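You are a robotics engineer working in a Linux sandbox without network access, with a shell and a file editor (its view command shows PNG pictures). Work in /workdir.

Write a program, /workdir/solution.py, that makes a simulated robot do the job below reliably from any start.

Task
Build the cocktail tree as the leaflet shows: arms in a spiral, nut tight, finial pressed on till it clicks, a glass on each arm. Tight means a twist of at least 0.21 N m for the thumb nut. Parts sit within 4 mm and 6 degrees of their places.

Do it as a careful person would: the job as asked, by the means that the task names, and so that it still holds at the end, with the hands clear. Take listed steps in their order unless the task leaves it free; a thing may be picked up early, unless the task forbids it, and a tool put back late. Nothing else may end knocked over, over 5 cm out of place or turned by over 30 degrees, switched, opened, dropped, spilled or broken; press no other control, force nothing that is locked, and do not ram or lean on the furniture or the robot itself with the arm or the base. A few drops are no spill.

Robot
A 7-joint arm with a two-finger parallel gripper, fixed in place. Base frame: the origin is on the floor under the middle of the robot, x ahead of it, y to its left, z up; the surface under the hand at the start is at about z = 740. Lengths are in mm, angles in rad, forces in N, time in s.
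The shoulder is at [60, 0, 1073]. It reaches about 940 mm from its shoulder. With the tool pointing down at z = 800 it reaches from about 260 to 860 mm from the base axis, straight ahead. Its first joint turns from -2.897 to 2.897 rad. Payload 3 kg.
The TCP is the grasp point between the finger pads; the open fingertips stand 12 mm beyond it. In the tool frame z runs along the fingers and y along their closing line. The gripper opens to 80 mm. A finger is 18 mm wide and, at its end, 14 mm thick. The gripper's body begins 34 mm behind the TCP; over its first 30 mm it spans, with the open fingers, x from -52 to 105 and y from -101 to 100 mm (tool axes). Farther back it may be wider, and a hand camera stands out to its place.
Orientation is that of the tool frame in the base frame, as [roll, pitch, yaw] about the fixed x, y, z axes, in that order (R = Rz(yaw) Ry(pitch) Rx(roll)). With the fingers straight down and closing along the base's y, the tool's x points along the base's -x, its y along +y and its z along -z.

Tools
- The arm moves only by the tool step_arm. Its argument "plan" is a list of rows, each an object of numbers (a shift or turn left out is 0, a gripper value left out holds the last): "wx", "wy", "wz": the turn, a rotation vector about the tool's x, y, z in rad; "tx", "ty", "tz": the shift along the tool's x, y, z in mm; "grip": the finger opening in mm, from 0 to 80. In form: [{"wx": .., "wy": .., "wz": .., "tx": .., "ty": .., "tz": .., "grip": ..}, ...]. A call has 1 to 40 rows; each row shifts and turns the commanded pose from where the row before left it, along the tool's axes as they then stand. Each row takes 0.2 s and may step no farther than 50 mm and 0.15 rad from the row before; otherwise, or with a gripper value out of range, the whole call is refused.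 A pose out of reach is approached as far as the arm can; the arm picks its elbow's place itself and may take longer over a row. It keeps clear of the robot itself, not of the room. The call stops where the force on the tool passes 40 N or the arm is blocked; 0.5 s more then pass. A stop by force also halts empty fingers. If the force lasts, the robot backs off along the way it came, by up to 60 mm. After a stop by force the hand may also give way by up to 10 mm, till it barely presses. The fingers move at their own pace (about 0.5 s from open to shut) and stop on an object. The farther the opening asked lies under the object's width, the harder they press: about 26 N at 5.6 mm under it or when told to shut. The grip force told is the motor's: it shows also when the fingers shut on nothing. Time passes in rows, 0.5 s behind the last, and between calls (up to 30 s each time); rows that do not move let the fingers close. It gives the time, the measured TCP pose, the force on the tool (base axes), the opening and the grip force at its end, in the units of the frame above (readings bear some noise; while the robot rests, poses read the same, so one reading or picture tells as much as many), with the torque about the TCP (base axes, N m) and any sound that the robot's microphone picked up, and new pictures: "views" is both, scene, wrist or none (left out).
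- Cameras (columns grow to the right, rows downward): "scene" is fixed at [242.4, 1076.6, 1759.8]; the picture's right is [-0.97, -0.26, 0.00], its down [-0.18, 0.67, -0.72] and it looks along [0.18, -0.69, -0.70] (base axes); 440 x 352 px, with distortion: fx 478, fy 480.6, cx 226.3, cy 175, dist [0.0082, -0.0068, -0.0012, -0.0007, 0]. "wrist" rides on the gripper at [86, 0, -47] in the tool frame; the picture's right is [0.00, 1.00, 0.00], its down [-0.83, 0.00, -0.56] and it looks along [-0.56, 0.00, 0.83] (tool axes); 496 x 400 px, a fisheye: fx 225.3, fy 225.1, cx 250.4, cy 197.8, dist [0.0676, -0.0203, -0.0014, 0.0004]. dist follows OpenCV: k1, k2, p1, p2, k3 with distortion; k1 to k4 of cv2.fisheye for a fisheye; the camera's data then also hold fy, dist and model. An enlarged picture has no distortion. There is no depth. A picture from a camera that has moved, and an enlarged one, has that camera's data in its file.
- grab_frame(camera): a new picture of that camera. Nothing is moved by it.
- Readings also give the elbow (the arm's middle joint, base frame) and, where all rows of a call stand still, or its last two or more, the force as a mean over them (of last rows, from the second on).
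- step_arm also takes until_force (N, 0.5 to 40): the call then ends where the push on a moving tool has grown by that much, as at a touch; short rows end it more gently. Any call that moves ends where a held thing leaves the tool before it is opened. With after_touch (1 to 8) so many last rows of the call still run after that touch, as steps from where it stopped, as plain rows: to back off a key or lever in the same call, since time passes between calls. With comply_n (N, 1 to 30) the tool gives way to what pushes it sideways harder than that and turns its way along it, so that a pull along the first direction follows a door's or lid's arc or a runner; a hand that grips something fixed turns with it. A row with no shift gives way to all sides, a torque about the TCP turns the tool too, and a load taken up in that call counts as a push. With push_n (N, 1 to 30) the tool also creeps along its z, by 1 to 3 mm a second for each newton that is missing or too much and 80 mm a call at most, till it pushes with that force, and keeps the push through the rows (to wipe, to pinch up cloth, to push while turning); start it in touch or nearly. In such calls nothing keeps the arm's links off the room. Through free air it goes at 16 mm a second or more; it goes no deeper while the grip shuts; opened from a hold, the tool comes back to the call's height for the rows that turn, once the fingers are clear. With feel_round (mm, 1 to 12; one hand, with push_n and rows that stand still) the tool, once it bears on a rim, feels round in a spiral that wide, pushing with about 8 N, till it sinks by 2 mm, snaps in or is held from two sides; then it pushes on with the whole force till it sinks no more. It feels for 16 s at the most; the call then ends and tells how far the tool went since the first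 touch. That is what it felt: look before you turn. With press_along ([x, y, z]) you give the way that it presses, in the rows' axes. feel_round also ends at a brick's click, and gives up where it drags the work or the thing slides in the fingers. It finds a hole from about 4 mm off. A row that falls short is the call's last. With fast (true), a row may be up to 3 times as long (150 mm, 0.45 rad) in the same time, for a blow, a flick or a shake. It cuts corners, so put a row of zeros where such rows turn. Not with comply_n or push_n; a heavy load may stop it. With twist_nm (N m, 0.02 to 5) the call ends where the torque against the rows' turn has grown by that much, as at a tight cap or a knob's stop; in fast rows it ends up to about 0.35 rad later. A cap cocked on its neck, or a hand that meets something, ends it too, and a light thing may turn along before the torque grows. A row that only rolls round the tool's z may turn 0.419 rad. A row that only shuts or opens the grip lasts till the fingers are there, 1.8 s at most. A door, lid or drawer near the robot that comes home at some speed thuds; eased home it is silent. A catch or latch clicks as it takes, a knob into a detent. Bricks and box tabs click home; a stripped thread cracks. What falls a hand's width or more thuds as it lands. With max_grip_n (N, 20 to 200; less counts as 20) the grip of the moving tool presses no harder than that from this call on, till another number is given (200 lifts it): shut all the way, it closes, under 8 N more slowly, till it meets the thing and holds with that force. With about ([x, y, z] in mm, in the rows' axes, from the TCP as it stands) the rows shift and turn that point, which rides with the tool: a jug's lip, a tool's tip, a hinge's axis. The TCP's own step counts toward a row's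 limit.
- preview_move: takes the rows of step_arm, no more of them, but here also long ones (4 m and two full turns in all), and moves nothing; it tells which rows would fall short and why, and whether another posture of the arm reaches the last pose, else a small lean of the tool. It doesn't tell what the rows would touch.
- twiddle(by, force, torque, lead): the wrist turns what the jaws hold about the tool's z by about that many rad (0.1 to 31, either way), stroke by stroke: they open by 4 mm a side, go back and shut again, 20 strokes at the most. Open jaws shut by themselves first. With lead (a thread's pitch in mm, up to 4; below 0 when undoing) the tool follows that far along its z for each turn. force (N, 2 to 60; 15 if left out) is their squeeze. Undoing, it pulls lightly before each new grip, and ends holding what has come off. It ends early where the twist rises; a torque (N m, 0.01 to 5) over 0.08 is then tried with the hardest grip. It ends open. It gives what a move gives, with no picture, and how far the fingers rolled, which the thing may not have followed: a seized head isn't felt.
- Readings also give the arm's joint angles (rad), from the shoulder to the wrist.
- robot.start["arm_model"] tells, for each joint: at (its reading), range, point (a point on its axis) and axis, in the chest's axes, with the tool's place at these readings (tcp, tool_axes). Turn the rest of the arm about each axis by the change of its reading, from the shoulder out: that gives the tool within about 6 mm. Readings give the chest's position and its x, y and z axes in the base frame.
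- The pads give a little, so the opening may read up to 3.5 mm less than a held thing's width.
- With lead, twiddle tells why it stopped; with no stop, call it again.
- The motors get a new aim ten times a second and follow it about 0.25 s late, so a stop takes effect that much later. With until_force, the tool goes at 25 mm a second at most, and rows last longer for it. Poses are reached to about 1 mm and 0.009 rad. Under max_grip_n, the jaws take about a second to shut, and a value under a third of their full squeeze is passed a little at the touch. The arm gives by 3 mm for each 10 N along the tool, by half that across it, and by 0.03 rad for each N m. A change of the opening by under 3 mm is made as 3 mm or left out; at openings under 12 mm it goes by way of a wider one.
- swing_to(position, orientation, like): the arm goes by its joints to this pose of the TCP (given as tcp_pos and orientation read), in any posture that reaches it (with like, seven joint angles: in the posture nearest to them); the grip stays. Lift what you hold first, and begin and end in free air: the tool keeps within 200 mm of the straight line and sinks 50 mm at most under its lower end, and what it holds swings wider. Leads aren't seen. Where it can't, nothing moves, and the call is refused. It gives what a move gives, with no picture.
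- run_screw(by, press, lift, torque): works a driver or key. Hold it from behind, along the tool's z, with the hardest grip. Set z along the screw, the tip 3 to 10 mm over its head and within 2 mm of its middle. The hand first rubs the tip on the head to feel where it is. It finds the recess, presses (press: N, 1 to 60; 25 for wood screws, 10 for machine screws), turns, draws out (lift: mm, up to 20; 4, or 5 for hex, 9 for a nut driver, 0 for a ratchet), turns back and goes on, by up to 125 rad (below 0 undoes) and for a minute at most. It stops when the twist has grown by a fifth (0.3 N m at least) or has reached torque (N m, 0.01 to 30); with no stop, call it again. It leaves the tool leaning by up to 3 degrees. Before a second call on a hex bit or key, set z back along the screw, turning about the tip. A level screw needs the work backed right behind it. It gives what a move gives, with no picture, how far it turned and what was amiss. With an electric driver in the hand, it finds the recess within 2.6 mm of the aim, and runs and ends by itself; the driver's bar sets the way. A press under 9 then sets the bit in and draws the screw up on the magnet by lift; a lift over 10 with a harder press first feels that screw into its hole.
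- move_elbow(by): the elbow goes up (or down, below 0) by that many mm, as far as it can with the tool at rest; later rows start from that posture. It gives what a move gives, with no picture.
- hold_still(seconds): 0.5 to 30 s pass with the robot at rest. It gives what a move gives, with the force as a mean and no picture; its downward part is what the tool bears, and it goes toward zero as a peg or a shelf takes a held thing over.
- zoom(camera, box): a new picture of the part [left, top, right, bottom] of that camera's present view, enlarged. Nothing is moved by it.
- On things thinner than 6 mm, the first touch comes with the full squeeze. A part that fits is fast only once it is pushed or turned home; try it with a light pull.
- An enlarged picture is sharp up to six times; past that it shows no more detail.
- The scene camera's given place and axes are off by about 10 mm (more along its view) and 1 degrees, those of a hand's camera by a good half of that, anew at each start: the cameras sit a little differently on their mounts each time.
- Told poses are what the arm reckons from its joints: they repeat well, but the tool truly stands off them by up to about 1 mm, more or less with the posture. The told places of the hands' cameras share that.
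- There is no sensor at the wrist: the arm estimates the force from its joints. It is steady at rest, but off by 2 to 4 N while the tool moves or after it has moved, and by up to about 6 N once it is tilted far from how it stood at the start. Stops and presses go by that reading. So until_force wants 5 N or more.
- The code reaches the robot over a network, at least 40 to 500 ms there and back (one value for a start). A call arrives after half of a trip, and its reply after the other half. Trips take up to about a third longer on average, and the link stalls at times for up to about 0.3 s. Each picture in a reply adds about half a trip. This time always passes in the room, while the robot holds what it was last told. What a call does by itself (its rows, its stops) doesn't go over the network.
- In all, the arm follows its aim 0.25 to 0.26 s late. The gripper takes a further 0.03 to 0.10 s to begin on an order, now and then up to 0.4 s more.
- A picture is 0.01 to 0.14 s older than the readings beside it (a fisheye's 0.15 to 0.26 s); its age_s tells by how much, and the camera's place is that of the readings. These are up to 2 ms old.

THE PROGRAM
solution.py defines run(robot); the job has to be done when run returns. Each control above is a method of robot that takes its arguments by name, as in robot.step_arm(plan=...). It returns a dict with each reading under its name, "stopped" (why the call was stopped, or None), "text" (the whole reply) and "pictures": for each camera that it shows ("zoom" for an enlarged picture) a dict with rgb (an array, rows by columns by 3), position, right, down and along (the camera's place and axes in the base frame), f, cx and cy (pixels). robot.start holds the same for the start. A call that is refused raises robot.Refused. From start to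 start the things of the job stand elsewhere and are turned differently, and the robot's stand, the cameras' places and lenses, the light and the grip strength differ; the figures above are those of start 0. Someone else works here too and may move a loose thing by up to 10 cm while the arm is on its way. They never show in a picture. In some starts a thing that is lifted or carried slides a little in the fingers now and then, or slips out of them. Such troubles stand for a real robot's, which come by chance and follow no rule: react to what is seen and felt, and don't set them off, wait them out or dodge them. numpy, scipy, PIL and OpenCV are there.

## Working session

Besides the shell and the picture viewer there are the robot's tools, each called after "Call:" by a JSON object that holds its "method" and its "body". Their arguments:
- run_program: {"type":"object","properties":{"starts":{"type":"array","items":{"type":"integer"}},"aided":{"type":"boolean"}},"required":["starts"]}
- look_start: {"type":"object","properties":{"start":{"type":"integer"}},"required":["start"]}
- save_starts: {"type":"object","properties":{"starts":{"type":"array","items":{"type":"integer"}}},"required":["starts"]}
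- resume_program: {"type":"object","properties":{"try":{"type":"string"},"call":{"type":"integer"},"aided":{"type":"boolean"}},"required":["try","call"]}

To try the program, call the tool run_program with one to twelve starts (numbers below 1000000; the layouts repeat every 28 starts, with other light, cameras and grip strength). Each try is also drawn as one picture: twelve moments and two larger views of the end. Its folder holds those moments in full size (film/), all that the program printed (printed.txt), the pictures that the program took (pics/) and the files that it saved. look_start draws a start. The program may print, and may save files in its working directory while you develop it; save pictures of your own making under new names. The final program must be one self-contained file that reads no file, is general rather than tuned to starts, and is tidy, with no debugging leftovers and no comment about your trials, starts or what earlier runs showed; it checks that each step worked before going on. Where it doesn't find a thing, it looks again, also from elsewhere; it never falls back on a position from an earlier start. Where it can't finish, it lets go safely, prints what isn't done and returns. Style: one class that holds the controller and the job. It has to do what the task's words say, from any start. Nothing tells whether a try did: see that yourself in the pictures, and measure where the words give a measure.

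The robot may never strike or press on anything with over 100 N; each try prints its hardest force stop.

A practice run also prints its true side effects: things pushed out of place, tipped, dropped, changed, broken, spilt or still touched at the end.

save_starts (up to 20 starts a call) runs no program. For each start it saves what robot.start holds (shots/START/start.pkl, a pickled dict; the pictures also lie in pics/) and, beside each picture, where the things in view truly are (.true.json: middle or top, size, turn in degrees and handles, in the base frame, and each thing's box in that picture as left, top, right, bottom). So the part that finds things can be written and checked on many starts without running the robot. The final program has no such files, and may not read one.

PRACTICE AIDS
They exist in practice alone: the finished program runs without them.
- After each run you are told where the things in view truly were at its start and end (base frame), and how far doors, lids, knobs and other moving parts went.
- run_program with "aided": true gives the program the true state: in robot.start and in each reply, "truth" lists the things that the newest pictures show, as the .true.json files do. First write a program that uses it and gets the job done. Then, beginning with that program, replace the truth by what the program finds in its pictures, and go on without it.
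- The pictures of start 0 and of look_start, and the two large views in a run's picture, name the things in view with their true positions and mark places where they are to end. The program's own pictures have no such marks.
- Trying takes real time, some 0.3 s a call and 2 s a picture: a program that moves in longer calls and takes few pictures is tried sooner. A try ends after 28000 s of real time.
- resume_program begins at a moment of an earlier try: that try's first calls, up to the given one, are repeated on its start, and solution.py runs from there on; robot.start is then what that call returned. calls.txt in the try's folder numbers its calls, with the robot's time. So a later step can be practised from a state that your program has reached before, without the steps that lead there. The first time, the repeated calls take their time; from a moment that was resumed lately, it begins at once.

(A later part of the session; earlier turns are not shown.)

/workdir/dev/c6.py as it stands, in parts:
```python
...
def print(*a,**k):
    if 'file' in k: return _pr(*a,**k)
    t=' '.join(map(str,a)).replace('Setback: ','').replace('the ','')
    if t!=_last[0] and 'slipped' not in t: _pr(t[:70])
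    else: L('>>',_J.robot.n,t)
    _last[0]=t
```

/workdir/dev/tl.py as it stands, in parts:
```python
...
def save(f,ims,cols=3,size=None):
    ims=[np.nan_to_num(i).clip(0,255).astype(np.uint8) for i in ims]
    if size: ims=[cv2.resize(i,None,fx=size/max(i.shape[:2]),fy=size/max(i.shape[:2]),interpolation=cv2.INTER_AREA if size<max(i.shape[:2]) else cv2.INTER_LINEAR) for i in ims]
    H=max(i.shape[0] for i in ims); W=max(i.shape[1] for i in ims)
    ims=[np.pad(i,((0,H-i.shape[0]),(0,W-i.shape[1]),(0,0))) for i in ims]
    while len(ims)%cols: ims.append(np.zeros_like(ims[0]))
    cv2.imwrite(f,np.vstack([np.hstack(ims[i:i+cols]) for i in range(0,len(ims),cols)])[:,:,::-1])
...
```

Call:
{"method": "run_program", "body": {"starts": [2860,2861,2862,2863,2864,2865,2866,2867,2868,2869,2870,2871]}}

```text
start 2860: the program ran to its end; ended at 962 s after 473 calls; force stops 0; side effects: none; picture: runs/060_start2860/film.png
truly, at the start (base frame, mm): tree arm middle [103.0, 707.0, 746.0], turned 50.0 degrees; banded shooter glass middle [531.0, -25.0, 768.0], turned -177.0 degrees; tree spacer middle [455.0, 214.0, 747.0], turned 29.0 degrees; tree arm middle [161.0, 552.0, 746.0], turned 36.0 degrees; banded shooter glass middle [321.0, 139.0, 768.0], turned 38.0 degrees; tree spacer middle [294.0, 360.0, 747.0], turned 2.0 degrees; tree arm middle [227.0, 434.0, 746.0], turned -5.0 degrees; banded shooter glass middle [773.0, 199.0, 768.0], turned -52.0 degrees; tree spacer middle [530.0, 156.0, 747.0], turned 105.0 degrees; tree arm middle [307.0, 758.0, 746.0], turned 49.0 degrees; banded shooter glass middle [592.0, 58.0, 768.0], turned 12.0 degrees; tree spacer middle [600.0, -51.0, 747.0], turned -115.0 degrees; tree arm middle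 [303.0, 612.0, 746.0], turned 59.0 degrees; banded shooter glass middle [471.0, 145.0, 768.0], turned 176.0 degrees; tree arm middle [401.0, 536.0, 746.0], turned 58.0 degrees; banded shooter glass middle [595.0, -145.0, 768.0], turned 144.0 degrees
truly, at the end (base frame, mm): tree arm middle [402.0, 386.0, 880.0], turned 119.0 degrees; banded shooter glass middle [383.0, 421.0, 905.0], turned 3.0 degrees; tree spacer middle [427.0, 342.0, 789.0], turned -88.0 degrees; tree arm middle [452.0, 386.0, 854.0], turned 60.0 degrees; banded shooter glass middle [473.0, 264.0, 827.0], turned 23.0 degrees; tree spacer middle [427.0, 342.0, 815.0], turned -74.0 degrees; tree arm middle [452.0, 298.0, 802.0], turned -60.0 degrees; banded shooter glass middle [473.0, 420.0, 879.0], turned 22.0 degrees; tree spacer middle [426.0, 342.0, 867.0], turned 179.0 degrees; tree arm middle [376.0, 342.0, 906.0], turned 179.0 degrees; banded shooter glass middle [517.0, 341.0, 853.0], turned 27.0 degrees; tree spacer middle [426.0, 343.0, 841.0], turned 150.0 degrees; tree arm middle [477.0, 342.0, 828.0], turned 0.0 degrees; banded shooter glass middle [383.0, 263.0, 801.0], turned -170.0 degrees; tree spacer middle [427.0, 342.0, 893.0], turned -13.0 degrees; tree arm middle [402.0, 298.0, 776.0], turned -120.0 degrees
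The cocktail tree is built.

start 2861: the program ran to its end; ended at 913 s after 498 calls; force stops 0; side effects: none; picture: runs/060_start2861/film.png
truly, at the start (base frame, mm): tree arm middle [69.0, 767.0, 746.0], turned 155.0 degrees; banded shooter glass middle [631.0, 268.0, 768.0], turned -31.0 degrees; tree spacer middle [452.0, 318.0, 747.0], turned -150.0 degrees; tree arm middle [153.0, 648.0, 746.0], turned 10.0 degrees; banded shooter glass middle [551.0, 257.0, 768.0], turned 7.0 degrees; tree spacer middle [487.0, 98.0, 747.0], turned 175.0 degrees; tree arm middle [243.0, 461.0, 746.0], turned -42.0 degrees; banded shooter glass middle [567.0, -60.0, 768.0], turned -146.0 degrees; tree spacer middle [398.0, 136.0, 747.0], turned -68.0 degrees; tree arm middle [273.0, 840.0, 746.0], turned -172.0 degrees; banded shooter glass middle [356.0, 311.0, 768.0], turned 86.0 degrees; tree spacer middle [571.0, 63.0, 747.0], turned -8.0 degrees; tree arm middle [309.0, 736.0, 746.0], turned 32.0 degrees; banded shooter glass middle [714.0, 299.0, 768.0], turned 135.0 degrees; tree spacer middle [439.0, 49.0, 747.0], turned 53.0 degrees; tree arm middle [415.0, 603.0, 746.0], turned 5.0 degrees
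truly, at the end (base frame, mm): tree arm middle [376.0, 443.0, 906.0], turned 179.0 degrees; banded shooter glass middle [517.0, 440.0, 853.0], turned 74.0 degrees; tree spacer middle [427.0, 442.0, 789.0], turned -70.0 degrees; tree arm middle [477.0, 442.0, 828.0], turned -1.0 degrees; banded shooter glass middle [472.0, 364.0, 827.0], turned 82.0 degrees; tree spacer middle [427.0, 442.0, 841.0], turned 50.0 degrees; tree arm middle [402.0, 398.0, 776.0], turned -120.0 degrees; banded shooter glass middle [337.0, 444.0, 931.0], turned -102.0 degrees; tree spacer middle [427.0, 443.0, 815.0], turned -137.0 degrees; tree arm middle [402.0, 486.0, 880.0], turned 119.0 degrees; banded shooter glass middle [383.0, 364.0, 801.0], turned 71.0 degrees; tree spacer middle [427.0, 442.0, 893.0], turned 101.0 degrees; tree arm middle [452.0, 486.0, 854.0], turned 59.0 degrees; banded shooter glass middle [384.0, 520.0, 905.0], turned -1.0 degrees; tree spacer middle [426.0, 442.0, 867.0], turned -89.0 degrees; tree arm middle [452.0, 398.0, 802.0], turned -60.0 degrees
Setback: the arm slipped out of the fingers.
Setback: the arm slipped out of the fingers.
The cocktail tree is built.

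start 2862: the program ran to its end; ended at 840 s after 454 calls; force stops 0; side effects: none; picture: runs/060_start2862/film.png
truly, at the start (base frame, mm): tree arm middle [519.0, 402.0, 746.0], turned -152.0 degrees; banded shooter glass middle [350.0, -74.0, 768.0], turned 62.0 degrees; tree spacer middle [496.0, 176.0, 747.0], turned -36.0 degrees; tree arm middle [390.0, 293.0, 746.0], turned -73.0 degrees; banded shooter glass middle [344.0, -364.0, 768.0], turned 40.0 degrees; tree spacer middle [260.0, -155.0, 747.0], turned 109.0 degrees; tree arm middle [330.0, 155.0, 746.0], turned 91.0 degrees; banded shooter glass middle [636.0, -349.0, 768.0], turned -122.0 degrees; tree spacer middle [396.0, -181.0, 747.0], turned -52.0 degrees; tree arm middle [709.0, 455.0, 746.0], turned 156.0 degrees; banded shooter glass middle [438.0, -413.0, 768.0], turned 87.0 degrees; tree spacer middle [203.0, -339.0, 747.0], turned 177.0 degrees; tree arm middle [690.0, 302.0, 746.0], turned 154.0 degrees; banded shooter glass middle [550.0, -304.0, 768.0], turned -136.0 degrees; tree spacer middle [275.0, -478.0, 747.0], turned -116.0 degrees; tree arm middle [562.0, 229.0, 746.0], turned -21.0 degrees
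truly, at the end (base frame, mm): tree arm middle [488.0, 59.0, 879.0], turned 73.0 degrees; banded shooter glass middle [386.0, -15.0, 801.0], turned 47.0 degrees; tree spacer middle [473.0, 11.0, 789.0], turned -50.0 degrees; tree arm middle [508.0, -26.0, 828.0], turned -46.0 degrees; banded shooter glass middle [498.0, 97.0, 905.0], turned -65.0 degrees; tree spacer middle [473.0, 11.0, 841.0], turned 2.0 degrees; tree arm middle [424.0, -2.0, 776.0], turned -165.0 degrees; banded shooter glass middle [561.0, 32.0, 879.0], turned 13.0 degrees; tree spacer middle [474.0, 11.0, 815.0], turned -127.0 degrees; tree arm middle [438.0, 47.0, 905.0], turned 133.0 degrees; banded shooter glass middle [412.0, 77.0, 931.0], turned 102.0 degrees; tree spacer middle [473.0, 11.0, 867.0], turned 56.0 degrees; tree arm middle [522.0, 23.0, 854.0], turned 14.0 degrees; banded shooter glass middle [536.0, -55.0, 853.0], turned -62.0 degrees; tree spacer middle [473.0, 10.0, 892.0], turned -28.0 degrees; tree arm middle [460.0, -38.0, 802.0], turned -106.0 degrees
The cocktail tree is built.

start 2863: the program ran to its end; ended at 1166 s after 488 calls; force stops 0; side effects: none; picture: runs/060_start2863/film.png
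truly, at the start (base frame, mm): tree arm middle [510.0, 415.0, 746.0], turned 3.0 degrees; banded shooter glass middle [348.0, -150.0, 768.0], turned 130.0 degrees; tree spacer middle [376.0, -90.0, 747.0], turned 76.0 degrees; tree arm middle [425.0, 329.0, 746.0], turned -1.0 degrees; banded shooter glass middle [255.0, -238.0, 768.0], turned 87.0 degrees; tree spacer middle [437.0, -374.0, 747.0], turned 56.0 degrees; tree arm middle [408.0, 269.0, 746.0], turned -20.0 degrees; banded shooter glass middle [437.0, -281.0, 768.0], turned -127.0 degrees; tree spacer middle [337.0, 64.0, 747.0], turned 44.0 degrees; tree arm middle [570.0, 171.0, 746.0], turned 151.0 degrees; banded shooter glass middle [507.0, -225.0, 768.0], turned -98.0 degrees; tree spacer middle [318.0, -447.0, 747.0], turned -133.0 degrees; tree arm middle [364.0, 173.0, 746.0], turned -36.0 degrees; banded shooter glass middle [369.0, -233.0, 768.0], turned 74.0 degrees; tree spacer middle [230.0, -387.0, 747.0], turned 153.0 degrees; tree arm middle [678.0, 260.0, 746.0], turned 50.0 degrees
truly, at the end (base frame, mm): tree arm middle [438.0, 47.0, 906.0], turned 134.0 degrees; banded shooter glass middle [386.0, -12.0, 801.0], turned -81.0 degrees; tree spacer middle [473.0, 11.0, 867.0], turned -14.0 degrees; tree arm middle [487.0, 60.0, 880.0], turned 73.0 degrees; banded shooter glass middle [498.0, 98.0, 905.0], turned -108.0 degrees; tree spacer middle [473.0, 11.0, 815.0], turned -4.0 degrees; tree arm middle [509.0, -25.0, 828.0], turned -46.0 degrees; banded shooter glass middle [560.0, 33.0, 879.0], turned -82.0 degrees; tree spacer middle [473.0, 11.0, 789.0], turned -30.0 degrees; tree arm middle [460.0, -38.0, 802.0], turned -105.0 degrees; banded shooter glass middle [449.0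, -76.0, 827.0], turned 67.0 degrees; tree spacer middle [473.0, 11.0, 893.0], turned -44.0 degrees; tree arm middle [424.0, -2.0, 776.0], turned -165.0 degrees; banded shooter glass middle [537.0, -53.0, 853.0], turned 74.0 degrees; tree spacer middle [473.0, 11.0, 841.0], turned 34.0 degrees; tree arm middle [522.0, 24.0, 854.0], turned 14.0 degrees
Setback: the glass is not where it seemed.
The cocktail tree is built.

start 2864: the program ran to its end; ended at 1059 s after 500 calls; force stops 0; side effects: none; picture: runs/060_start2864/film.png
truly, at the start (base frame, mm): tree arm middle [154.0, 720.0, 746.0], turned -84.0 degrees; banded shooter glass middle [761.0, 167.0, 768.0], turned -157.0 degrees; tree spacer middle [697.0, 78.0, 747.0], turned -95.0 degrees; tree arm middle [210.0, 540.0, 746.0], turned 37.0 degrees; banded shooter glass middle [311.0, 269.0, 768.0], turned -83.0 degrees; tree spacer middle [506.0, -104.0, 747.0], turned -139.0 degrees; tree arm middle [279.0, 400.0, 746.0], turned 73.0 degrees; banded shooter glass middle [510.0, -7.0, 768.0], turned 81.0 degrees; tree spacer middle [477.0, 142.0, 747.0], turned 177.0 degrees; tree arm middle [311.0, 692.0, 746.0], turned 31.0 degrees; banded shooter glass middle [421.0, 211.0, 768.0], turned 8.0 degrees; tree spacer middle [414.0, 79.0, 747.0], turned -59.0 degrees; tree arm middle [362.0, 628.0, 746.0], turned 41.0 degrees; banded shooter glass middle [709.0, -35.0, 768.0], turned 106.0 degrees; tree spacer middle [584.0, 100.0, 747.0], turned 110.0 degrees; tree arm middle [398.0, 515.0, 746.0], turned 56.0 degrees
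truly, at the end (base frame, mm): tree arm middle [426.0, 342.0, 906.0], turned 180.0 degrees; banded shooter glass middle [565.0, 343.0, 853.0], turned -82.0 degrees; tree spacer middle [477.0, 342.0, 841.0], turned -177.0 degrees; tree arm middle [502.0, 386.0, 854.0], turned 60.0 degrees; banded shooter glass middle [521.0, 263.0, 827.0], turned 6.0 degrees; tree spacer middle [477.0, 342.0, 867.0], turned 84.0 degrees; tree arm middle [502.0, 298.0, 802.0], turned -60.0 degrees; banded shooter glass middle [522.0, 421.0, 879.0], turned 147.0 degrees; tree spacer middle [477.0, 343.0, 789.0], turned 126.0 degrees; tree arm middle [452.0, 386.0, 880.0], turned 119.0 degrees; banded shooter glass middle [433.0, 263.0, 801.0], turned -7.0 degrees; tree spacer middle [477.0, 341.0, 893.0], turned 4.0 degrees; tree arm middle [527.0, 342.0, 828.0], turned 0.0 degrees; banded shooter glass middle [386.0, 343.0, 931.0], turned 101.0 degrees; tree spacer middle [477.0, 342.0, 815.0], turned -137.0 degrees; tree arm middle [452.0, 298.0, 776.0], turned -120.0 degrees
Setback: the fingers missed the spacer.
Setback: the spacer slipped out of the fingers.
The cocktail tree is built.
Setback: the arm was stopped on its way.

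start 2865: the program ran to its end; ended at 908 s after 489 calls; force stops 0; side effects: none; picture: runs/060_start2865/film.png
truly, at the start (base frame, mm): tree arm middle [529.0, 526.0, 746.0], turned -70.0 degrees; banded shooter glass middle [431.0, -273.0, 768.0], turned -121.0 degrees; tree spacer middle [630.0, 161.0, 747.0], turned 132.0 degrees; tree arm middle [445.0, 285.0, 746.0], turned -36.0 degrees; banded shooter glass middle [459.0, -124.0, 768.0], turned 155.0 degrees; tree spacer middle [634.0, -253.0, 747.0], turned 65.0 degrees; tree arm middle [398.0, 199.0, 746.0], turned 136.0 degrees; banded shooter glass middle [352.0, -453.0, 768.0], turned -129.0 degrees; tree spacer middle [227.0, -193.0, 747.0], turned -16.0 degrees; tree arm middle [804.0, 375.0, 746.0], turned -28.0 degrees; banded shooter glass middle [373.0, -146.0, 768.0], turned -61.0 degrees; tree spacer middle [391.0, -41.0, 747.0], turned -83.0 degrees; tree arm middle [629.0, 359.0, 746.0], turned -16.0 degrees; banded shooter glass middle [644.0, -360.0, 768.0], turned 35.0 degrees; tree spacer middle [561.0, -409.0, 747.0], turned -177.0 degrees; tree arm middle [571.0, 312.0, 746.0], turned -38.0 degrees
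truly, at the end (base frame, mm): tree arm middle [522.0, 95.0, 879.0], turned 74.0 degrees; banded shooter glass middle [596.0, 69.0, 879.0], turned -105.0 degrees; tree spacer middle [508.0, 46.0, 815.0], turned 62.0 degrees; tree arm middle [495.0, -3.0, 802.0], turned -105.0 degrees; banded shooter glass middle [421.0, 23.0, 801.0], turned 126.0 degrees; tree spacer middle [509.0, 46.0, 893.0], turned 24.0 degrees; tree arm middle [460.0, 33.0, 776.0], turned -165.0 degrees; banded shooter glass middle [446.0, 111.0, 931.0], turned -84.0 degrees; tree spacer middle [508.0, 46.0, 841.0], turned -144.0 degrees; tree arm middle [473.0, 82.0, 905.0], turned 134.0 degrees; banded shooter glass middle [484.0, -41.0, 827.0], turned -46.0 degrees; tree spacer middle [509.0, 46.0, 789.0], turned -2.0 degrees; tree arm middle [557.0, 59.0, 854.0], turned 14.0 degrees; banded shooter glass middle [533.0, 133.0, 905.0], turned 125.0 degrees; tree spacer middle [508.0, 47.0, 867.0], turned 115.0 degrees; tree arm middle [544.0, 10.0, 828.0], turned -46.0 degrees
Setback: the arm's hub caught on the pole.
Setback: the fingers missed the arm.
The cocktail tree is built.

start 2866: the program ran to its end; ended at 955 s after 512 calls; force stops 0; side effects: none; picture: runs/060_start2866/film.png
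truly, at the start (base frame, mm): tree arm middle [52.0, 797.0, 746.0], turned -127.0 degrees; banded shooter glass middle [375.0, 176.0, 768.0], turned 2.0 degrees; tree spacer middle [478.0, 78.0, 747.0], turned -159.0 degrees; tree arm middle [103.0, 632.0, 746.0], turned -5.0 degrees; banded shooter glass middle [609.0, 144.0, 768.0], turned 60.0 degrees; tree spacer middle [405.0, -12.0, 747.0], turned -147.0 degrees; tree arm middle [192.0, 532.0, 746.0], turned 176.0 degrees; banded shooter glass middle [414.0, 291.0, 768.0], turned -73.0 degrees; tree spacer middle [348.0, 300.0, 747.0], turned -119.0 degrees; tree arm middle [200.0, 767.0, 746.0], turned 53.0 degrees; banded shooter glass middle [480.0, -5.0, 768.0], turned 41.0 degrees; tree spacer middle [279.0, 295.0, 747.0], turned 44.0 degrees; tree arm middle [387.0, 713.0, 746.0], turned -79.0 degrees; banded shooter glass middle [548.0, 240.0, 768.0], turned 136.0 degrees; tree spacer middle [482.0, 127.0, 747.0], turned 12.0 degrees; tree arm middle [213.0, 414.0, 746.0], turned -122.0 degrees
truly, at the end (base frame, mm): tree arm middle [402.0, 486.0, 854.0], turned 59.0 degrees; banded shooter glass middle [468.0, 441.0, 853.0], turned -13.0 degrees; tree spacer middle [377.0, 442.0, 867.0], turned 29.0 degrees; tree arm middle [427.0, 442.0, 828.0], turned 0.0 degrees; banded shooter glass middle [423.0, 520.0, 879.0], turned 150.0 degrees; tree spacer middle [377.0, 442.0, 893.0], turned -140.0 degrees; tree arm middle [402.0, 398.0, 802.0], turned -60.0 degrees; banded shooter glass middle [333.0, 364.0, 801.0], turned -88.0 degrees; tree spacer middle [377.0, 442.0, 815.0], turned 125.0 degrees; tree arm middle [326.0, 443.0, 906.0], turned 179.0 degrees; banded shooter glass middle [333.0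, 522.0, 905.0], turned 117.0 degrees; tree spacer middle [377.0, 442.0, 789.0], turned 68.0 degrees; tree arm middle [352.0, 486.0, 880.0], turned 119.0 degrees; banded shooter glass middle [422.0, 364.0, 827.0], turned 121.0 degrees; tree spacer middle [377.0, 442.0, 841.0], turned -54.0 degrees; tree arm middle [352.0, 398.0, 776.0], turned -120.0 degrees
Setback: the arm slipped out of the fingers.
Setback: the arm was stopped on its way.
The cocktail tree is built.

start 2867: the program ran to its end; ended at 995 s after 470 calls; force stops 0; side effects: none; picture: runs/060_start2867/film.png
truly, at the start (base frame, mm): tree arm middle [111.0, 731.0, 746.0], turned 158.0 degrees; banded shooter glass middle [657.0, 105.0, 768.0], turned 56.0 degrees; tree spacer middle [388.0, 271.0, 747.0], turned 24.0 degrees; tree arm middle [160.0, 548.0, 746.0], turned -115.0 degrees; banded shooter glass middle [507.0, 16.0, 768.0], turned 161.0 degrees; tree spacer middle [582.0, 133.0, 747.0], turned 112.0 degrees; tree arm middle [256.0, 371.0, 746.0], turned -105.0 degrees; banded shooter glass middle [641.0, -27.0, 768.0], turned -51.0 degrees; tree spacer middle [656.0, 179.0, 747.0], turned 6.0 degrees; tree arm middle [329.0, 813.0, 746.0], turned 23.0 degrees; banded shooter glass middle [726.0, 261.0, 768.0], turned -79.0 degrees; tree spacer middle [539.0, -88.0, 747.0], turned -140.0 degrees; tree arm middle [291.0, 713.0, 746.0], turned 11.0 degrees; banded shooter glass middle [489.0, 147.0, 768.0], turned -126.0 degrees; tree spacer middle [346.0, 160.0, 747.0], turned 21.0 degrees; tree arm middle [348.0, 581.0, 746.0], turned 0.0 degrees
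truly, at the end (base frame, mm): tree arm middle [402.0, 436.0, 879.0], turned 119.0 degrees; banded shooter glass middle [474.0, 469.0, 877.0], turned 116.0 degrees; tree spacer middle [426.0, 392.0, 789.0], turned -35.0 degrees; tree arm middle [478.0, 392.0, 827.0], turned 0.0 degrees; banded shooter glass middle [383.0, 471.0, 904.0], turned -50.0 degrees; tree spacer middle [427.0, 392.0, 841.0], turned 38.0 degrees; tree arm middle [402.0, 348.0, 776.0], turned -120.0 degrees; banded shooter glass middle [336.0, 394.0, 930.0], turned -36.0 degrees; tree spacer middle [427.0, 392.0, 867.0], turned 143.0 degrees; tree arm middle [376.0, 393.0, 905.0], turned 179.0 degrees; banded shooter glass middle [474.0, 314.0, 826.0], turned -64.0 degrees; tree spacer middle [427.0, 392.0, 893.0], turned -171.0 degrees; tree arm middle [452.0, 436.0, 853.0], turned 60.0 degrees; banded shooter glass middle [383.0, 312.0, 801.0], turned 144.0 degrees; tree spacer middle [427.0, 392.0, 815.0], turned -38.0 degrees; tree arm middle [453.0, 348.0, 801.0], turned -59.0 degrees
The cocktail tree is built.

start 2868: the program ran to its end; ended at 828 s after 450 calls; force stops 0; side effects: none; picture: runs/060_start2868/film.png
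truly, at the start (base frame, mm): tree arm middle [719.0, -16.0, 746.0], turned -46.0 degrees; banded shooter glass middle [222.0, -526.0, 768.0], turned 45.0 degrees; tree spacer middle [324.0, -207.0, 747.0], turned 59.0 degrees; tree arm middle [644.0, -70.0, 746.0], turned -49.0 degrees; banded shooter glass middle [132.0, -653.0, 768.0], turned 42.0 degrees; tree spacer middle [34.0, -333.0, 747.0], turned 113.0 degrees; tree arm middle [465.0, -185.0, 746.0], turned -1.0 degrees; banded shooter glass middle [98.0, -433.0, 768.0], turned 60.0 degrees; tree spacer middle [224.0, -601.0, 747.0], turned 38.0 degrees; tree arm middle [833.0, -30.0, 746.0], turned -80.0 degrees; banded shooter glass middle [303.0, -507.0, 768.0], turned -115.0 degrees; tree spacer middle [277.0, -411.0, 747.0], turned 2.0 degrees; tree arm middle [809.0, -233.0, 746.0], turned -15.0 degrees; banded shooter glass middle [303.0, -608.0, 768.0], turned -121.0 degrees; tree spacer middle [93.0, -522.0, 747.0], turned -167.0 degrees; tree arm middle [616.0, -252.0, 746.0], turned -32.0 degrees
truly, at the end (base frame, mm): tree arm middle [486.0, -352.0, 852.0], turned -30.0 degrees; banded shooter glass middle [248.0, -433.0, 768.0], turned 43.0 degrees; tree spacer middle [442.0, -327.0, 789.0], turned 42.0 degrees; tree arm middle [442.0, -378.0, 826.0], turned -90.0 degrees; banded shooter glass middle [132.0, -653.0, 768.0], turned 42.0 degrees; tree spacer middle [442.0, -327.0, 894.0], turned 177.0 degrees; tree arm middle [398.0, -302.0, 776.0], turned 150.0 degrees; banded shooter glass middle [98.0, -433.0, 768.0], turned 60.0 degrees; tree spacer middle [442.0, -327.0, 841.0], turned 135.0 degrees; tree arm middle [442.0, -276.0, 902.0], turned 90.0 degrees; banded shooter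 glass middle [303.0, -507.0, 768.0], turned -115.0 degrees; tree spacer middle [442.0, -327.0, 815.0], turned 78.0 degrees; tree arm middle [486.0, -302.0, 879.0], turned 30.0 degrees; banded shooter glass middle [303.0, -608.0, 768.0], turned -121.0 degrees; tree spacer middle [442.0, -327.0, 868.0], turned 105.0 degrees; tree arm middle [398.0, -352.0, 801.0], turned -150.0 degrees
Setback: the nut slipped out of the fingers.
Setback: the nut is not where it seemed.
Setback: the nut is not where it seemed.
Setback: the nut is not where it seemed.
Setback: the nut is not where it seemed.
Setback: the nut is not where it seemed.
Setback: no nut is in sight.
Setback: the nut is not where it seemed.
Setback: the nut is not where it seemed.
Setback: the nut is not where it seemed.
Setback: the nut is not where it seemed.
Setback: no nut is in sight.
Setback: the nut is not where it seemed.
Setback: the nut is not where it seemed.
Stopped, as the nut is not where it seemed. Not done: nut, finial, glass 1, glass 2, glass 3, glass 4, glass 5, glass 6.

start 2869: the program ran to its end; ended at 1013 s after 548 calls; force stops 0; side effects: none; picture: runs/060_start2869/film.png
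truly, at the start (base frame, mm): tree arm middle [549.0, 509.0, 746.0], turned 9.0 degrees; banded shooter glass middle [219.0, -282.0, 768.0], turned -177.0 degrees; tree spacer middle [289.0, -246.0, 747.0], turned 44.0 degrees; tree arm middle [452.0, 370.0, 746.0], turned -138.0 degrees; banded shooter glass middle [440.0, -159.0, 768.0], turned -113.0 degrees; tree spacer middle [293.0, 24.0, 747.0], turned -82.0 degrees; tree arm middle [344.0, 202.0, 746.0], turned -42.0 degrees; banded shooter glass middle [569.0, -269.0, 768.0], turned 109.0 degrees; tree spacer middle [394.0, -496.0, 747.0], turned -40.0 degrees; tree arm middle [692.0, 445.0, 746.0], turned -169.0 degrees; banded shooter glass middle [388.0, -387.0, 768.0], turned -132.0 degrees; tree spacer middle [303.0, -352.0, 747.0], turned -141.0 degrees; tree arm middle [505.0, 245.0, 746.0], turned -10.0 degrees; banded shooter glass middle [506.0, -200.0, 768.0], turned -120.0 degrees; tree spacer middle [190.0, -223.0, 747.0], turned 35.0 degrees; tree arm middle [607.0, 177.0, 746.0], turned 31.0 degrees
truly, at the end (base frame, mm): tree arm middle [438.0, 47.0, 905.0], turned 134.0 degrees; banded shooter glass middle [410.0, 75.0, 931.0], turned -73.0 degrees; tree arm middle [522.0, 23.0, 854.0], turned 14.0 degrees; banded shooter glass middle [386.0, -12.0, 801.0], turned -158.0 degrees; tree spacer middle [473.0, 11.0, 815.0], turned -4.0 degrees; tree arm middle [460.0, -38.0, 802.0], turned -105.0 degrees; banded shooter glass middle [536.0, -52.0, 853.0], turned 138.0 degrees; tree spacer middle [473.0, 11.0, 867.0], turned 81.0 degrees; tree arm middle [487.0, 59.0, 880.0], turned 74.0 degrees; banded shooter glass middle [498.0, 97.0, 905.0], turned 33.0 degrees; tree spacer middle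 [473.0, 11.0, 841.0], turned -155.0 degrees; tree arm middle [509.0, -25.0, 828.0], turned -45.0 degrees; banded shooter glass middle [449.0, -77.0, 827.0], turned -135.0 degrees; tree spacer middle [473.0, 10.0, 893.0], turned 124.0 degrees; tree arm middle [424.0, -2.0, 776.0], turned -165.0 degrees; banded shooter glass middle [561.0, 32.0, 879.0], turned 13.0 degrees
Setback: the fingers missed the arm.
Setback: the glass caught on the cup's rim.
The cocktail tree is built.

start 2870: the program ran to its end; ended at 896 s after 471 calls; force stops 0; side effects: none; picture: runs/060_start2870/film.png
truly, at the start (base frame, mm): tree arm middle [599.0, 433.0, 746.0], turned -84.0 degrees; banded shooter glass middle [397.0, 0.0, 768.0], turned -33.0 degrees; tree spacer middle [420.0, -141.0, 747.0], turned 24.0 degrees; tree arm middle [557.0, 299.0, 746.0], turned -16.0 degrees; banded shooter glass middle [315.0, -312.0, 768.0], turned -12.0 degrees; tree arm middle [496.0, 171.0, 746.0], turned 24.0 degrees; tree spacer middle [349.0, -81.0, 747.0], turned -114.0 degrees; tree arm middle [841.0, 333.0, 746.0], turned 69.0 degrees; banded shooter glass middle [612.0, -242.0, 768.0], turned 144.0 degrees; tree spacer middle [350.0, -177.0, 747.0], turned -35.0 degrees; tree arm middle [727.0, 206.0, 746.0], turned -140.0 degrees; banded shooter glass middle [466.0, -185.0, 768.0], turned -153.0 degrees; tree spacer middle [713.0, -374.0, 747.0], turned -75.0 degrees; tree arm middle [674.0, 82.0, 746.0], turned 136.0 degrees; banded shooter glass middle [584.0, -367.0, 768.0], turned 163.0 degrees; thumb nut middle [457.0, 55.0, 747.0], turned 141.0 degrees
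truly, at the end (base frame, mm): tree arm middle [593.0, 24.0, 880.0], turned 74.0 degrees; banded shooter glass middle [493.0, -48.0, 801.0], turned -47.0 degrees; tree spacer middle [579.0, -25.0, 789.0], turned 39.0 degrees; tree arm middle [628.0, -12.0, 854.0], turned 14.0 degrees; banded shooter glass middle [604.0, 62.0, 905.0], turned 153.0 degrees; tree spacer middle [579.0, -25.0, 893.0], turned 21.0 degrees; tree arm middle [566.0, -74.0, 802.0], turned -105.0 degrees; banded shooter glass middle [516.0, 39.0, 931.0], turned -160.0 degrees; tree spacer middle [579.0, -25.0, 815.0], turned 140.0 degrees; tree arm middle [543.0, 11.0, 906.0], turned 134.0 degrees; banded shooter glass middle [643.0, -89.0, 853.0], turned -171.0 degrees; tree spacer middle [579.0, -24.0, 841.0], turned -177.0 degrees; tree arm middle [615.0, -60.0, 828.0], turned -45.0 degrees; banded shooter glass middle [556.0, -112.0, 827.0], turned -138.0 degrees; tree spacer middle [579.0, -24.0, 867.0], turned -123.0 degrees; tree arm middle [530.0, -38.0, 776.0], turned -165.0 degrees
Setback: the spacer is not where it seemed.
The cocktail tree is built.

start 2871: the program ran to its end; ended at 854 s after 467 calls; force stops 0; side effects: none; picture: runs/060_start2871/film.png
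truly, at the start (base frame, mm): tree arm middle [277.0, 330.0, 746.0], turned -36.0 degrees; banded shooter glass middle [548.0, 208.0, 768.0], turned 178.0 degrees; tree spacer middle [466.0, 70.0, 747.0], turned -130.0 degrees; tree arm middle [304.0, 604.0, 746.0], turned 6.0 degrees; banded shooter glass middle [596.0, -156.0, 768.0], turned -175.0 degrees; tree spacer middle [364.0, 219.0, 747.0], turned 179.0 degrees; tree arm middle [237.0, 480.0, 746.0], turned 52.0 degrees; banded shooter glass middle [628.0, 91.0, 768.0], turned -108.0 degrees; tree spacer middle [455.0, 4.0, 747.0], turned 105.0 degrees; tree arm middle [338.0, 696.0, 746.0], turned 157.0 degrees; banded shooter glass middle [792.0, 0.0, 768.0], turned 178.0 degrees; tree spacer middle [519.0, -63.0, 747.0], turned 97.0 degrees; tree arm middle [118.0, 704.0, 746.0], turned 134.0 degrees; banded shooter glass middle [728.0, 192.0, 768.0], turned -103.0 degrees; tree spacer middle [512.0, -13.0, 747.0], turned -168.0 degrees; tree arm middle [377.0, 505.0, 746.0], turned 21.0 degrees
truly, at the end (base frame, mm): tree arm middle [451.0, 299.0, 776.0], turned -120.0 degrees; banded shooter glass middle [432.0, 264.0, 801.0], turned -167.0 degrees; tree spacer middle [477.0, 343.0, 815.0], turned 157.0 degrees; tree arm middle [502.0, 386.0, 854.0], turned 59.0 degrees; banded shooter glass middle [387.0, 343.0, 931.0], turned -146.0 degrees; tree spacer middle [477.0, 342.0, 789.0], turned 142.0 degrees; tree arm middle [527.0, 342.0, 828.0], turned 0.0 degrees; banded shooter glass middle [568.0, 342.0, 853.0], turned 72.0 degrees; tree spacer middle [477.0, 343.0, 841.0], turned 17.0 degrees; tree arm middle [452.0, 386.0, 880.0], turned 119.0 degrees; banded shooter glass middle [433.0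, 421.0, 905.0], turned 118.0 degrees; tree spacer middle [477.0, 342.0, 893.0], turned -164.0 degrees; tree arm middle [426.0, 342.0, 906.0], turned 179.0 degrees; banded shooter glass middle [521.0, 262.0, 827.0], turned -88.0 degrees; tree spacer middle [476.0, 342.0, 867.0], turned 109.0 degrees; tree arm middle [502.0, 298.0, 802.0], turned -61.0 degrees
Setback: the arm slipped out of the fingers.
The cocktail tree is built.
```

```bash
cd /workdir && python3 - <<'EOF'
from PIL import Image, ImageDraw
import glob,os
print(sorted(os.listdir('runs/060_start2860/film')))
W=Image.new('RGB',(4*400,3*320))
for i,s in enumerate(range(2860,2872)):
    fs=sorted(f for f in glob.glob(f'runs/060_start{s}/film/*') if 'wrist' not in f)
    im=Image.open(fs[-1]).convert('RGB'); w,h=im.size
    im=im.crop((int(w*.2),int(h*.08),int(w*.8),int(h*.68))).resize((400,320),Image.LANCZOS)
    ImageDraw.Draw(im).text((4,4),str(s),fill=(255,255,0)); W.paste(im,(i%4*400,i//4*320))
W.save('v/m.png')
EOF
ls runs/060_start2868/pics | grep png | tail -70 | tr '\n' ' '
```

```text
['00_0s.png', '01_31s.png', '02_97s.png', '03_125s.png', '04_156s.png', '05_222s.png', '06_275s.png', '07_379s.png', '08_474s.png', '09_619s.png', '10_883s.png', '11_962s.png']
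339_wrist.png 341_zoom.png 344_zoom.png 357_wrist.png 359_zoom.png 361_wrist.png 363_wrist.png 366_zoom.png 368_wrist.png 370_wrist.png 372_zoom.png 374_wrist.png 376_wrist.png 378_zoom.png 380_zoom.png 382_wrist.png 384_wrist.png 387_wrist.png 389_wrist.png 391_wrist.png 393_wrist.png 395_wrist.png 398_wrist.png 400_wrist.png 402_wrist.png 404_zoom.png 406_wrist.png 408_wrist.png 410_wrist.png 413_wrist.png 415_wrist.png 417_wrist.png 419_wrist.png 421_wrist.png 423_wrist.png 426_wrist.png 428_wrist.png 430_wrist.png 432_wrist.png 434_zoom.png 436_wrist.png 438_wrist.png 440_zoom.png 442_zoom.png 444_wrist.png 447_wrist.png 449_zoom.png 451_wrist.png 453_wrist.png 455_zoom.png 457_zoom.png 459_wrist.png 461_wrist.png 463_wrist.png 465_wrist.png 468_wrist.png 470_wrist.png 472_wrist.png 474_wrist.png 476_wrist.png 478_wrist.png 480_wrist.png 482_wrist.png 485_wrist.png 487_zoom.png 489_wrist.png 491_wrist.png 493_zoom.png 495_zoom.png 497_wrist.png 
```

View /workdir/runs/060_start2868/film.png

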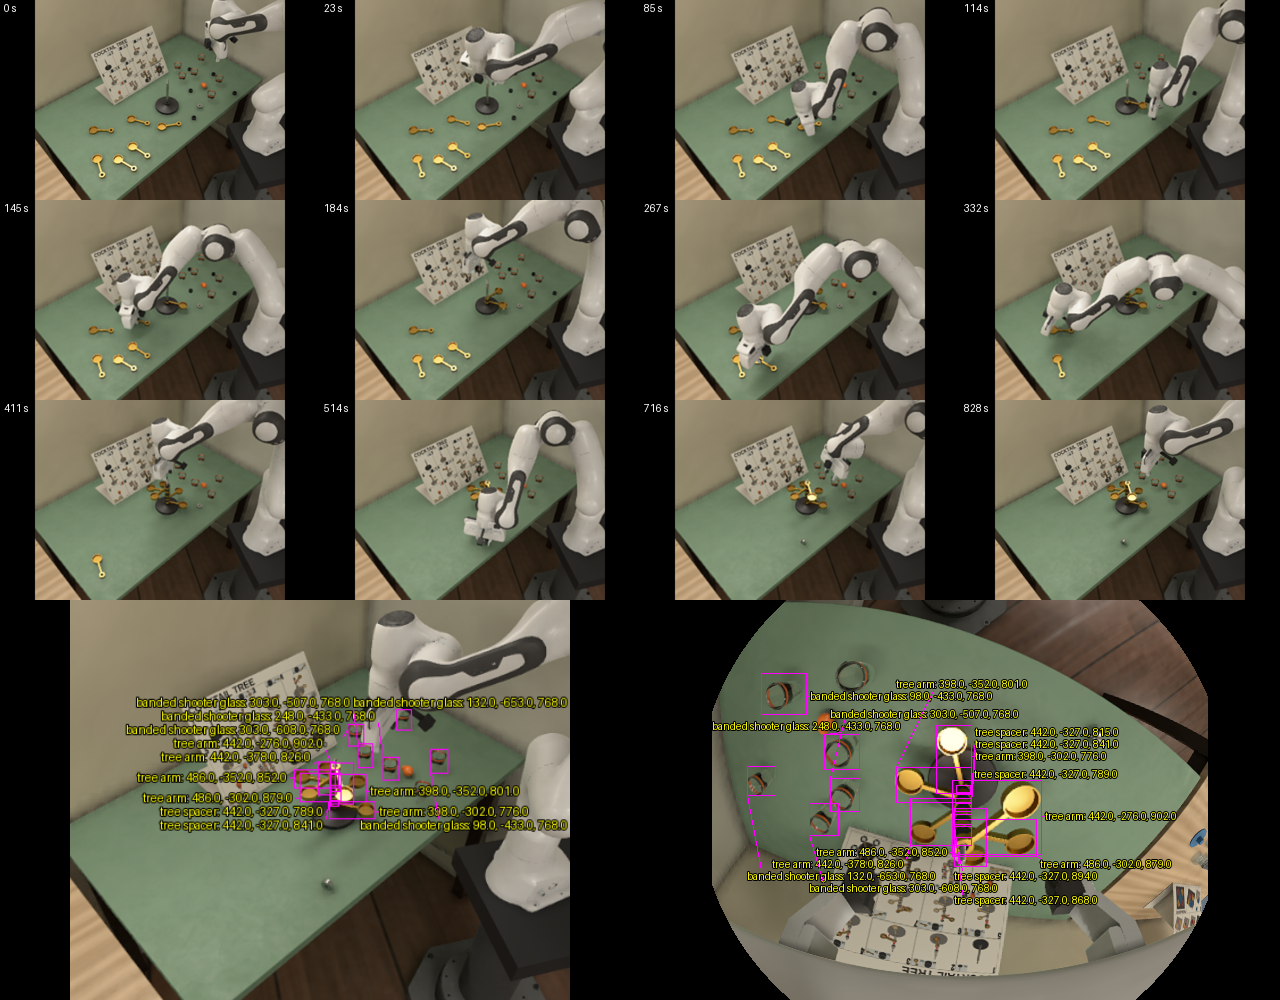

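View /workdir/v/m.png

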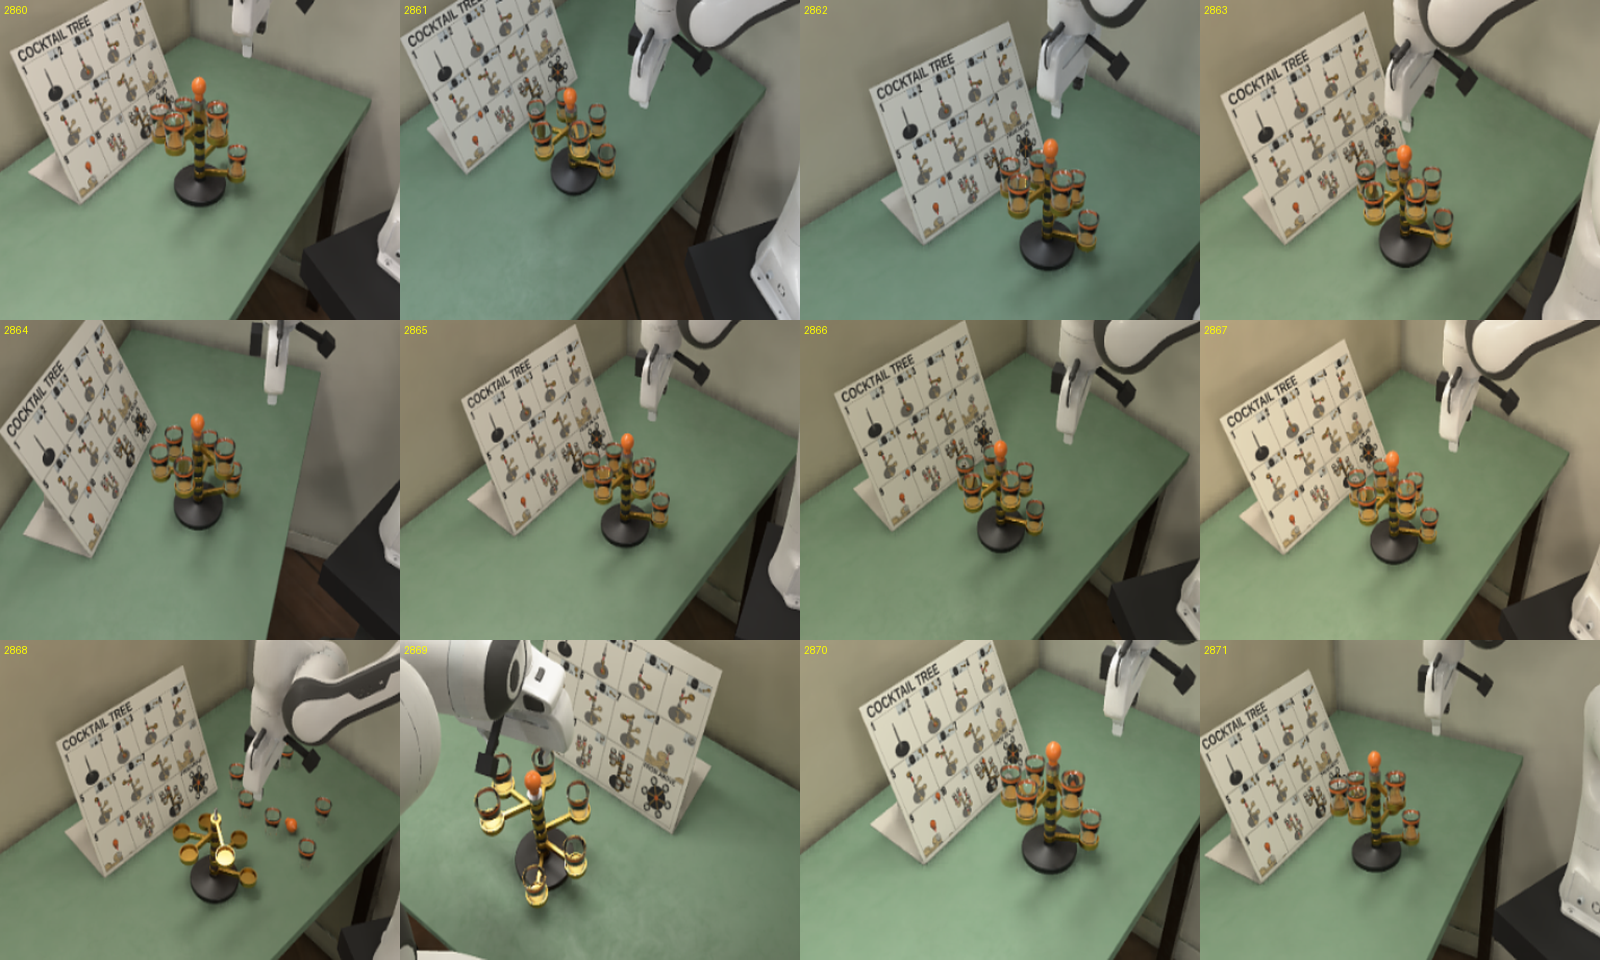

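```bash
cd /workdir && python3 - <<'EOF'
from PIL import Image, ImageDraw
N=[344,359,366,372,378,380,404,434,440,442,449,455,457,487,493,495]
W=Image.new('RGB',(4*300,4*300))
for i,n in enumerate(N):
    im=Image.open(f'runs/060_start2868/pics/{n}_zoom.png').convert('RGB').resize((300,300),Image.LANCZOS)
    ImageDraw.Draw(im).text((4,4),str(n),fill=(255,255,0)); W.paste(im,(i%4*300,i//4*300))
W.save('v/m.png')
EOF
grep -n "^def " src/b_fit.py src/c_map.py; sed -n '/^def locate_on_side/,$p' src/b_fit.py | head -110
```

```text
src/b_fit.py:5:def ring(radius, z, x=0.0, count=48):
src/b_fit.py:10:def line(a, b, count):
src/b_fit.py:16:def polygon(radius, z, sides, first, count):
src/b_fit.py:21:def facing(edges, eye):
src/b_fit.py:26:def flanks(profile, eye, count, x=0.0):
src/b_fit.py:39:def drum(radius, height, eye, x=0.0, count=40):
src/b_fit.py:46:def foot_outline(eye):
src/b_fit.py:51:def stud_outline(eye, bare=22.0):
src/b_fit.py:58:def pole_outline(eye):
src/b_fit.py:67:def arm_outline(eye):
src/b_fit.py:76:def cup_outline(eye):
src/b_fit.py:80:def spacer_outline(eye):
src/b_fit.py:85:def nut_outline(eye):
src/b_fit.py:98:def glass_outline(eye):
src/b_fit.py:109:def ball_outline(eye):
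src/b_fit.py:116:def finial_outline(eye):
src/b_fit.py:137:def posed(origin, axes, change):
src/b_fit.py:143:def mounted(view, mount):
src/b_fit.py:149:def seen_edges(view, outline, origin, axes):
src/b_fit.py:154:def edge_pixels(view, edges, origin, axes):
src/b_fit.py:164:def pixels_per_mm(view, point):
src/b_fit.py:168:def edge_scores(view, edges, origins, axes, blur):
src/b_fit.py:179:def nearest_contrast(view, pixels, normals, reach):
src/b_fit.py:192:def fit_edges(scene, start, spread, reaches):
src/b_fit.py:228:def locate(views, outline, origin, axes, ranges, step=1.0, lever=25.0):
src/b_fit.py:258:def frame_of(part):
src/b_fit.py:267:def locate_on_end(view, part, tipped):
src/b_fit.py:275:def locate_on_side(view, kind, tipped, place, slack):
src/b_fit.py:294:def locate_leaning(view, arm):
src/b_fit.py:302:def locate_part(view, part):
src/b_fit.py:315:def fit_mount(views, foot):
src/c_map.py:3:def plan_view(view, tint, z, cell=2.0, steepest=1.0):
src/c_map.py:19:def ring_mean(plan, layer, inner, outer):
src/c_map.py:30:def layer_at(plan, layer, points):
src/c_map.py:35:def all_round(plan, layer, inner, outer, place):
src/c_map.py:41:def spot_rings(plan, rings, spacing):
src/c_map.py:51:def spot_foot(view, tint):
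src/c_map.py:59:def spot_arms(plan):
src/c_map.py:78:def orange_cells(plan):
src/c_map.py:82:def spot_bands(plan):
src/c_map.py:94:def spot_strays(plan, eye, room, columns):
src/c_map.py:112:def new_part(kind, place, angle=0.0, **facts):
src/c_map.py:118:def columns_of(part):
src/c_map.py:130:def screened(eye, points, columns, slack):
src/c_map.py:141:def overlap(a, b):
src/c_map.py:146:def spot_parts(view, tint, room, tree, known, lost):
src/c_map.py:198:def chart_room(views, tint, foot):
def locate_on_side(view, kind, tipped, place, slack):
    """Fits a part on its side, turned any way, within slack of a place."""
    step, along = max(1.0, slack / 7), LYING[kind, tipped].along
    origins = []
    for angle in ALL_ROUND:
        origin, axes = frame_of(new_part(kind, place, angle, tipped=tipped))
        shifts = np.mgrid[-slack:slack + 0.1:step, -slack:slack + 0.1:step, :1].reshape(3, -1).T
        edges = seen_edges(view, OUTLINES[kind], origin, axes)
        if len(edges) >= 4:
            scores = edge_scores(view, edges, origin + shifts, np.tile(axes, (len(shifts), 1, 1)), 0.5 * step)
            origins.append((scores.max(), origin + shifts[scores.argmax()], axes))
    ranges = [0.4, step, step, 0.2, 0.04, 0]
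    fits = [locate([view], OUTLINES[kind], origin, axes, ranges, 1.0, 18 + along)
            for _, origin, axes in sorted(origins, key=lambda item: -item[0])[:8]]
    fit = max(fits, key=lambda fit: fit.share, default=Record(origin=place, axes=LEVEL, share=0.0))
    return Record(place=at_height(fit.origin + along * fit.axes[:, 2], TABLE), angle=bearing(-fit.axes[:, 2]),
                  tipped=tipped, share=fit.share)


def locate_leaning(view, arm):
    """Fits an arm that leans with its cup or its hub on something as high as the tree's foot."""
    fits = [locate([view], arm_outline, arm.place + raised * UP, turn(arm.angle * UP) @ turn([0, pitch, 0]),
                   [10, 10, 1.9, 0.2, 0.06, 0.12], 2.0, 40) for raised, pitch in ((1.5, -0.14), (FOOT_EDGE + 2, 0.14))]
    fit = max(fits, key=lambda fit: fit.share)
    return Record(place=at_height(fit.origin, TABLE), angle=bearing(fit.axes[:, 0]), tipped=0, share=fit.share - 0.08)


def locate_part(view, part):
    """Fits the outline of a loose part near its known place, whichever way up it is."""
    if part.kind == "finial":
        ball = locate([view], ball_outline, frame_of(part)[0], LEVEL, [12, 12, 0.5, 0, 0, 0], 1.5)
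        fits = [locate_on_side(view, "finial", tipped, at_height(ball.origin, TABLE), 0.0) for tipped in (0, 2)]
        return max(fits, key=lambda fit: fit.share + 0.03 * fit.tipped)
    fits = [locate_on_end(view, part, tipped) for tipped in ((0, 2) if part.kind == "nut" else (0,))]
    if part.tipped or max(fit.share for fit in fits) <= 0.68:
        fits.append(locate_leaning(view, part) if part.kind == "arm"
                    else locate_on_side(view, part.kind, 1, part.place, BULK[part.kind][0]))
    return max(fits, key=lambda fit: fit.share + 0.05 * (fit.tipped == part.tipped and not vague(part)))


def fit_mount(views, foot):
    """The camera's offset on its mount and the foot's place, from pictures of the bare foot.

    Also gives how many of the pictures agree with both.
    """
    sightings = []
    for view in views:
        rim = locate([view], foot_outline, foot, LEVEL, [28, 28, 16, 0, 0, 0], 4.0)
        if rim.share > 0.5:
            stud = locate([view], stud_outline, rim.origin, LEVEL, [5, 5, 3, 0, 0, 0])
            points = np.array([rim.origin + FOOT_EDGE * UP, stud.origin + STUD_TOP * UP])
            sightings.append((view, (points - view.eye) @ view.axes))

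    def misses(numbers):
        place, rows = at_height(numbers[6:], TABLE), []
        for view, (rim, stud) in sightings:
            eye, axes = posed(*view.told, numbers[:6])
            to_stud = np.cross(axes @ stud, place + STUD_TOP * UP - eye) / np.linalg.norm(stud)
            rows.append(np.r_[eye + axes @ rim - place - FOOT_EDGE * UP, 1.5 * to_stud] / 0.7)
        return np.reshape(rows, (-1, 6))

    spread = np.repeat([10.0, 0.01], 3)
    numbers = least_squares(lambda n: np.r_[misses(n).ravel(), n[:6] / spread], np.r_[np.zeros(6), foot[:2]],
                            loss="soft_l1", x_scale=np.r_[spread, 10, 10]).x
    return numbers[:6], at_height(numbers[6:], TABLE), int(np.sum(np.abs(misses(numbers)).max(1, initial=0) < 3))
```

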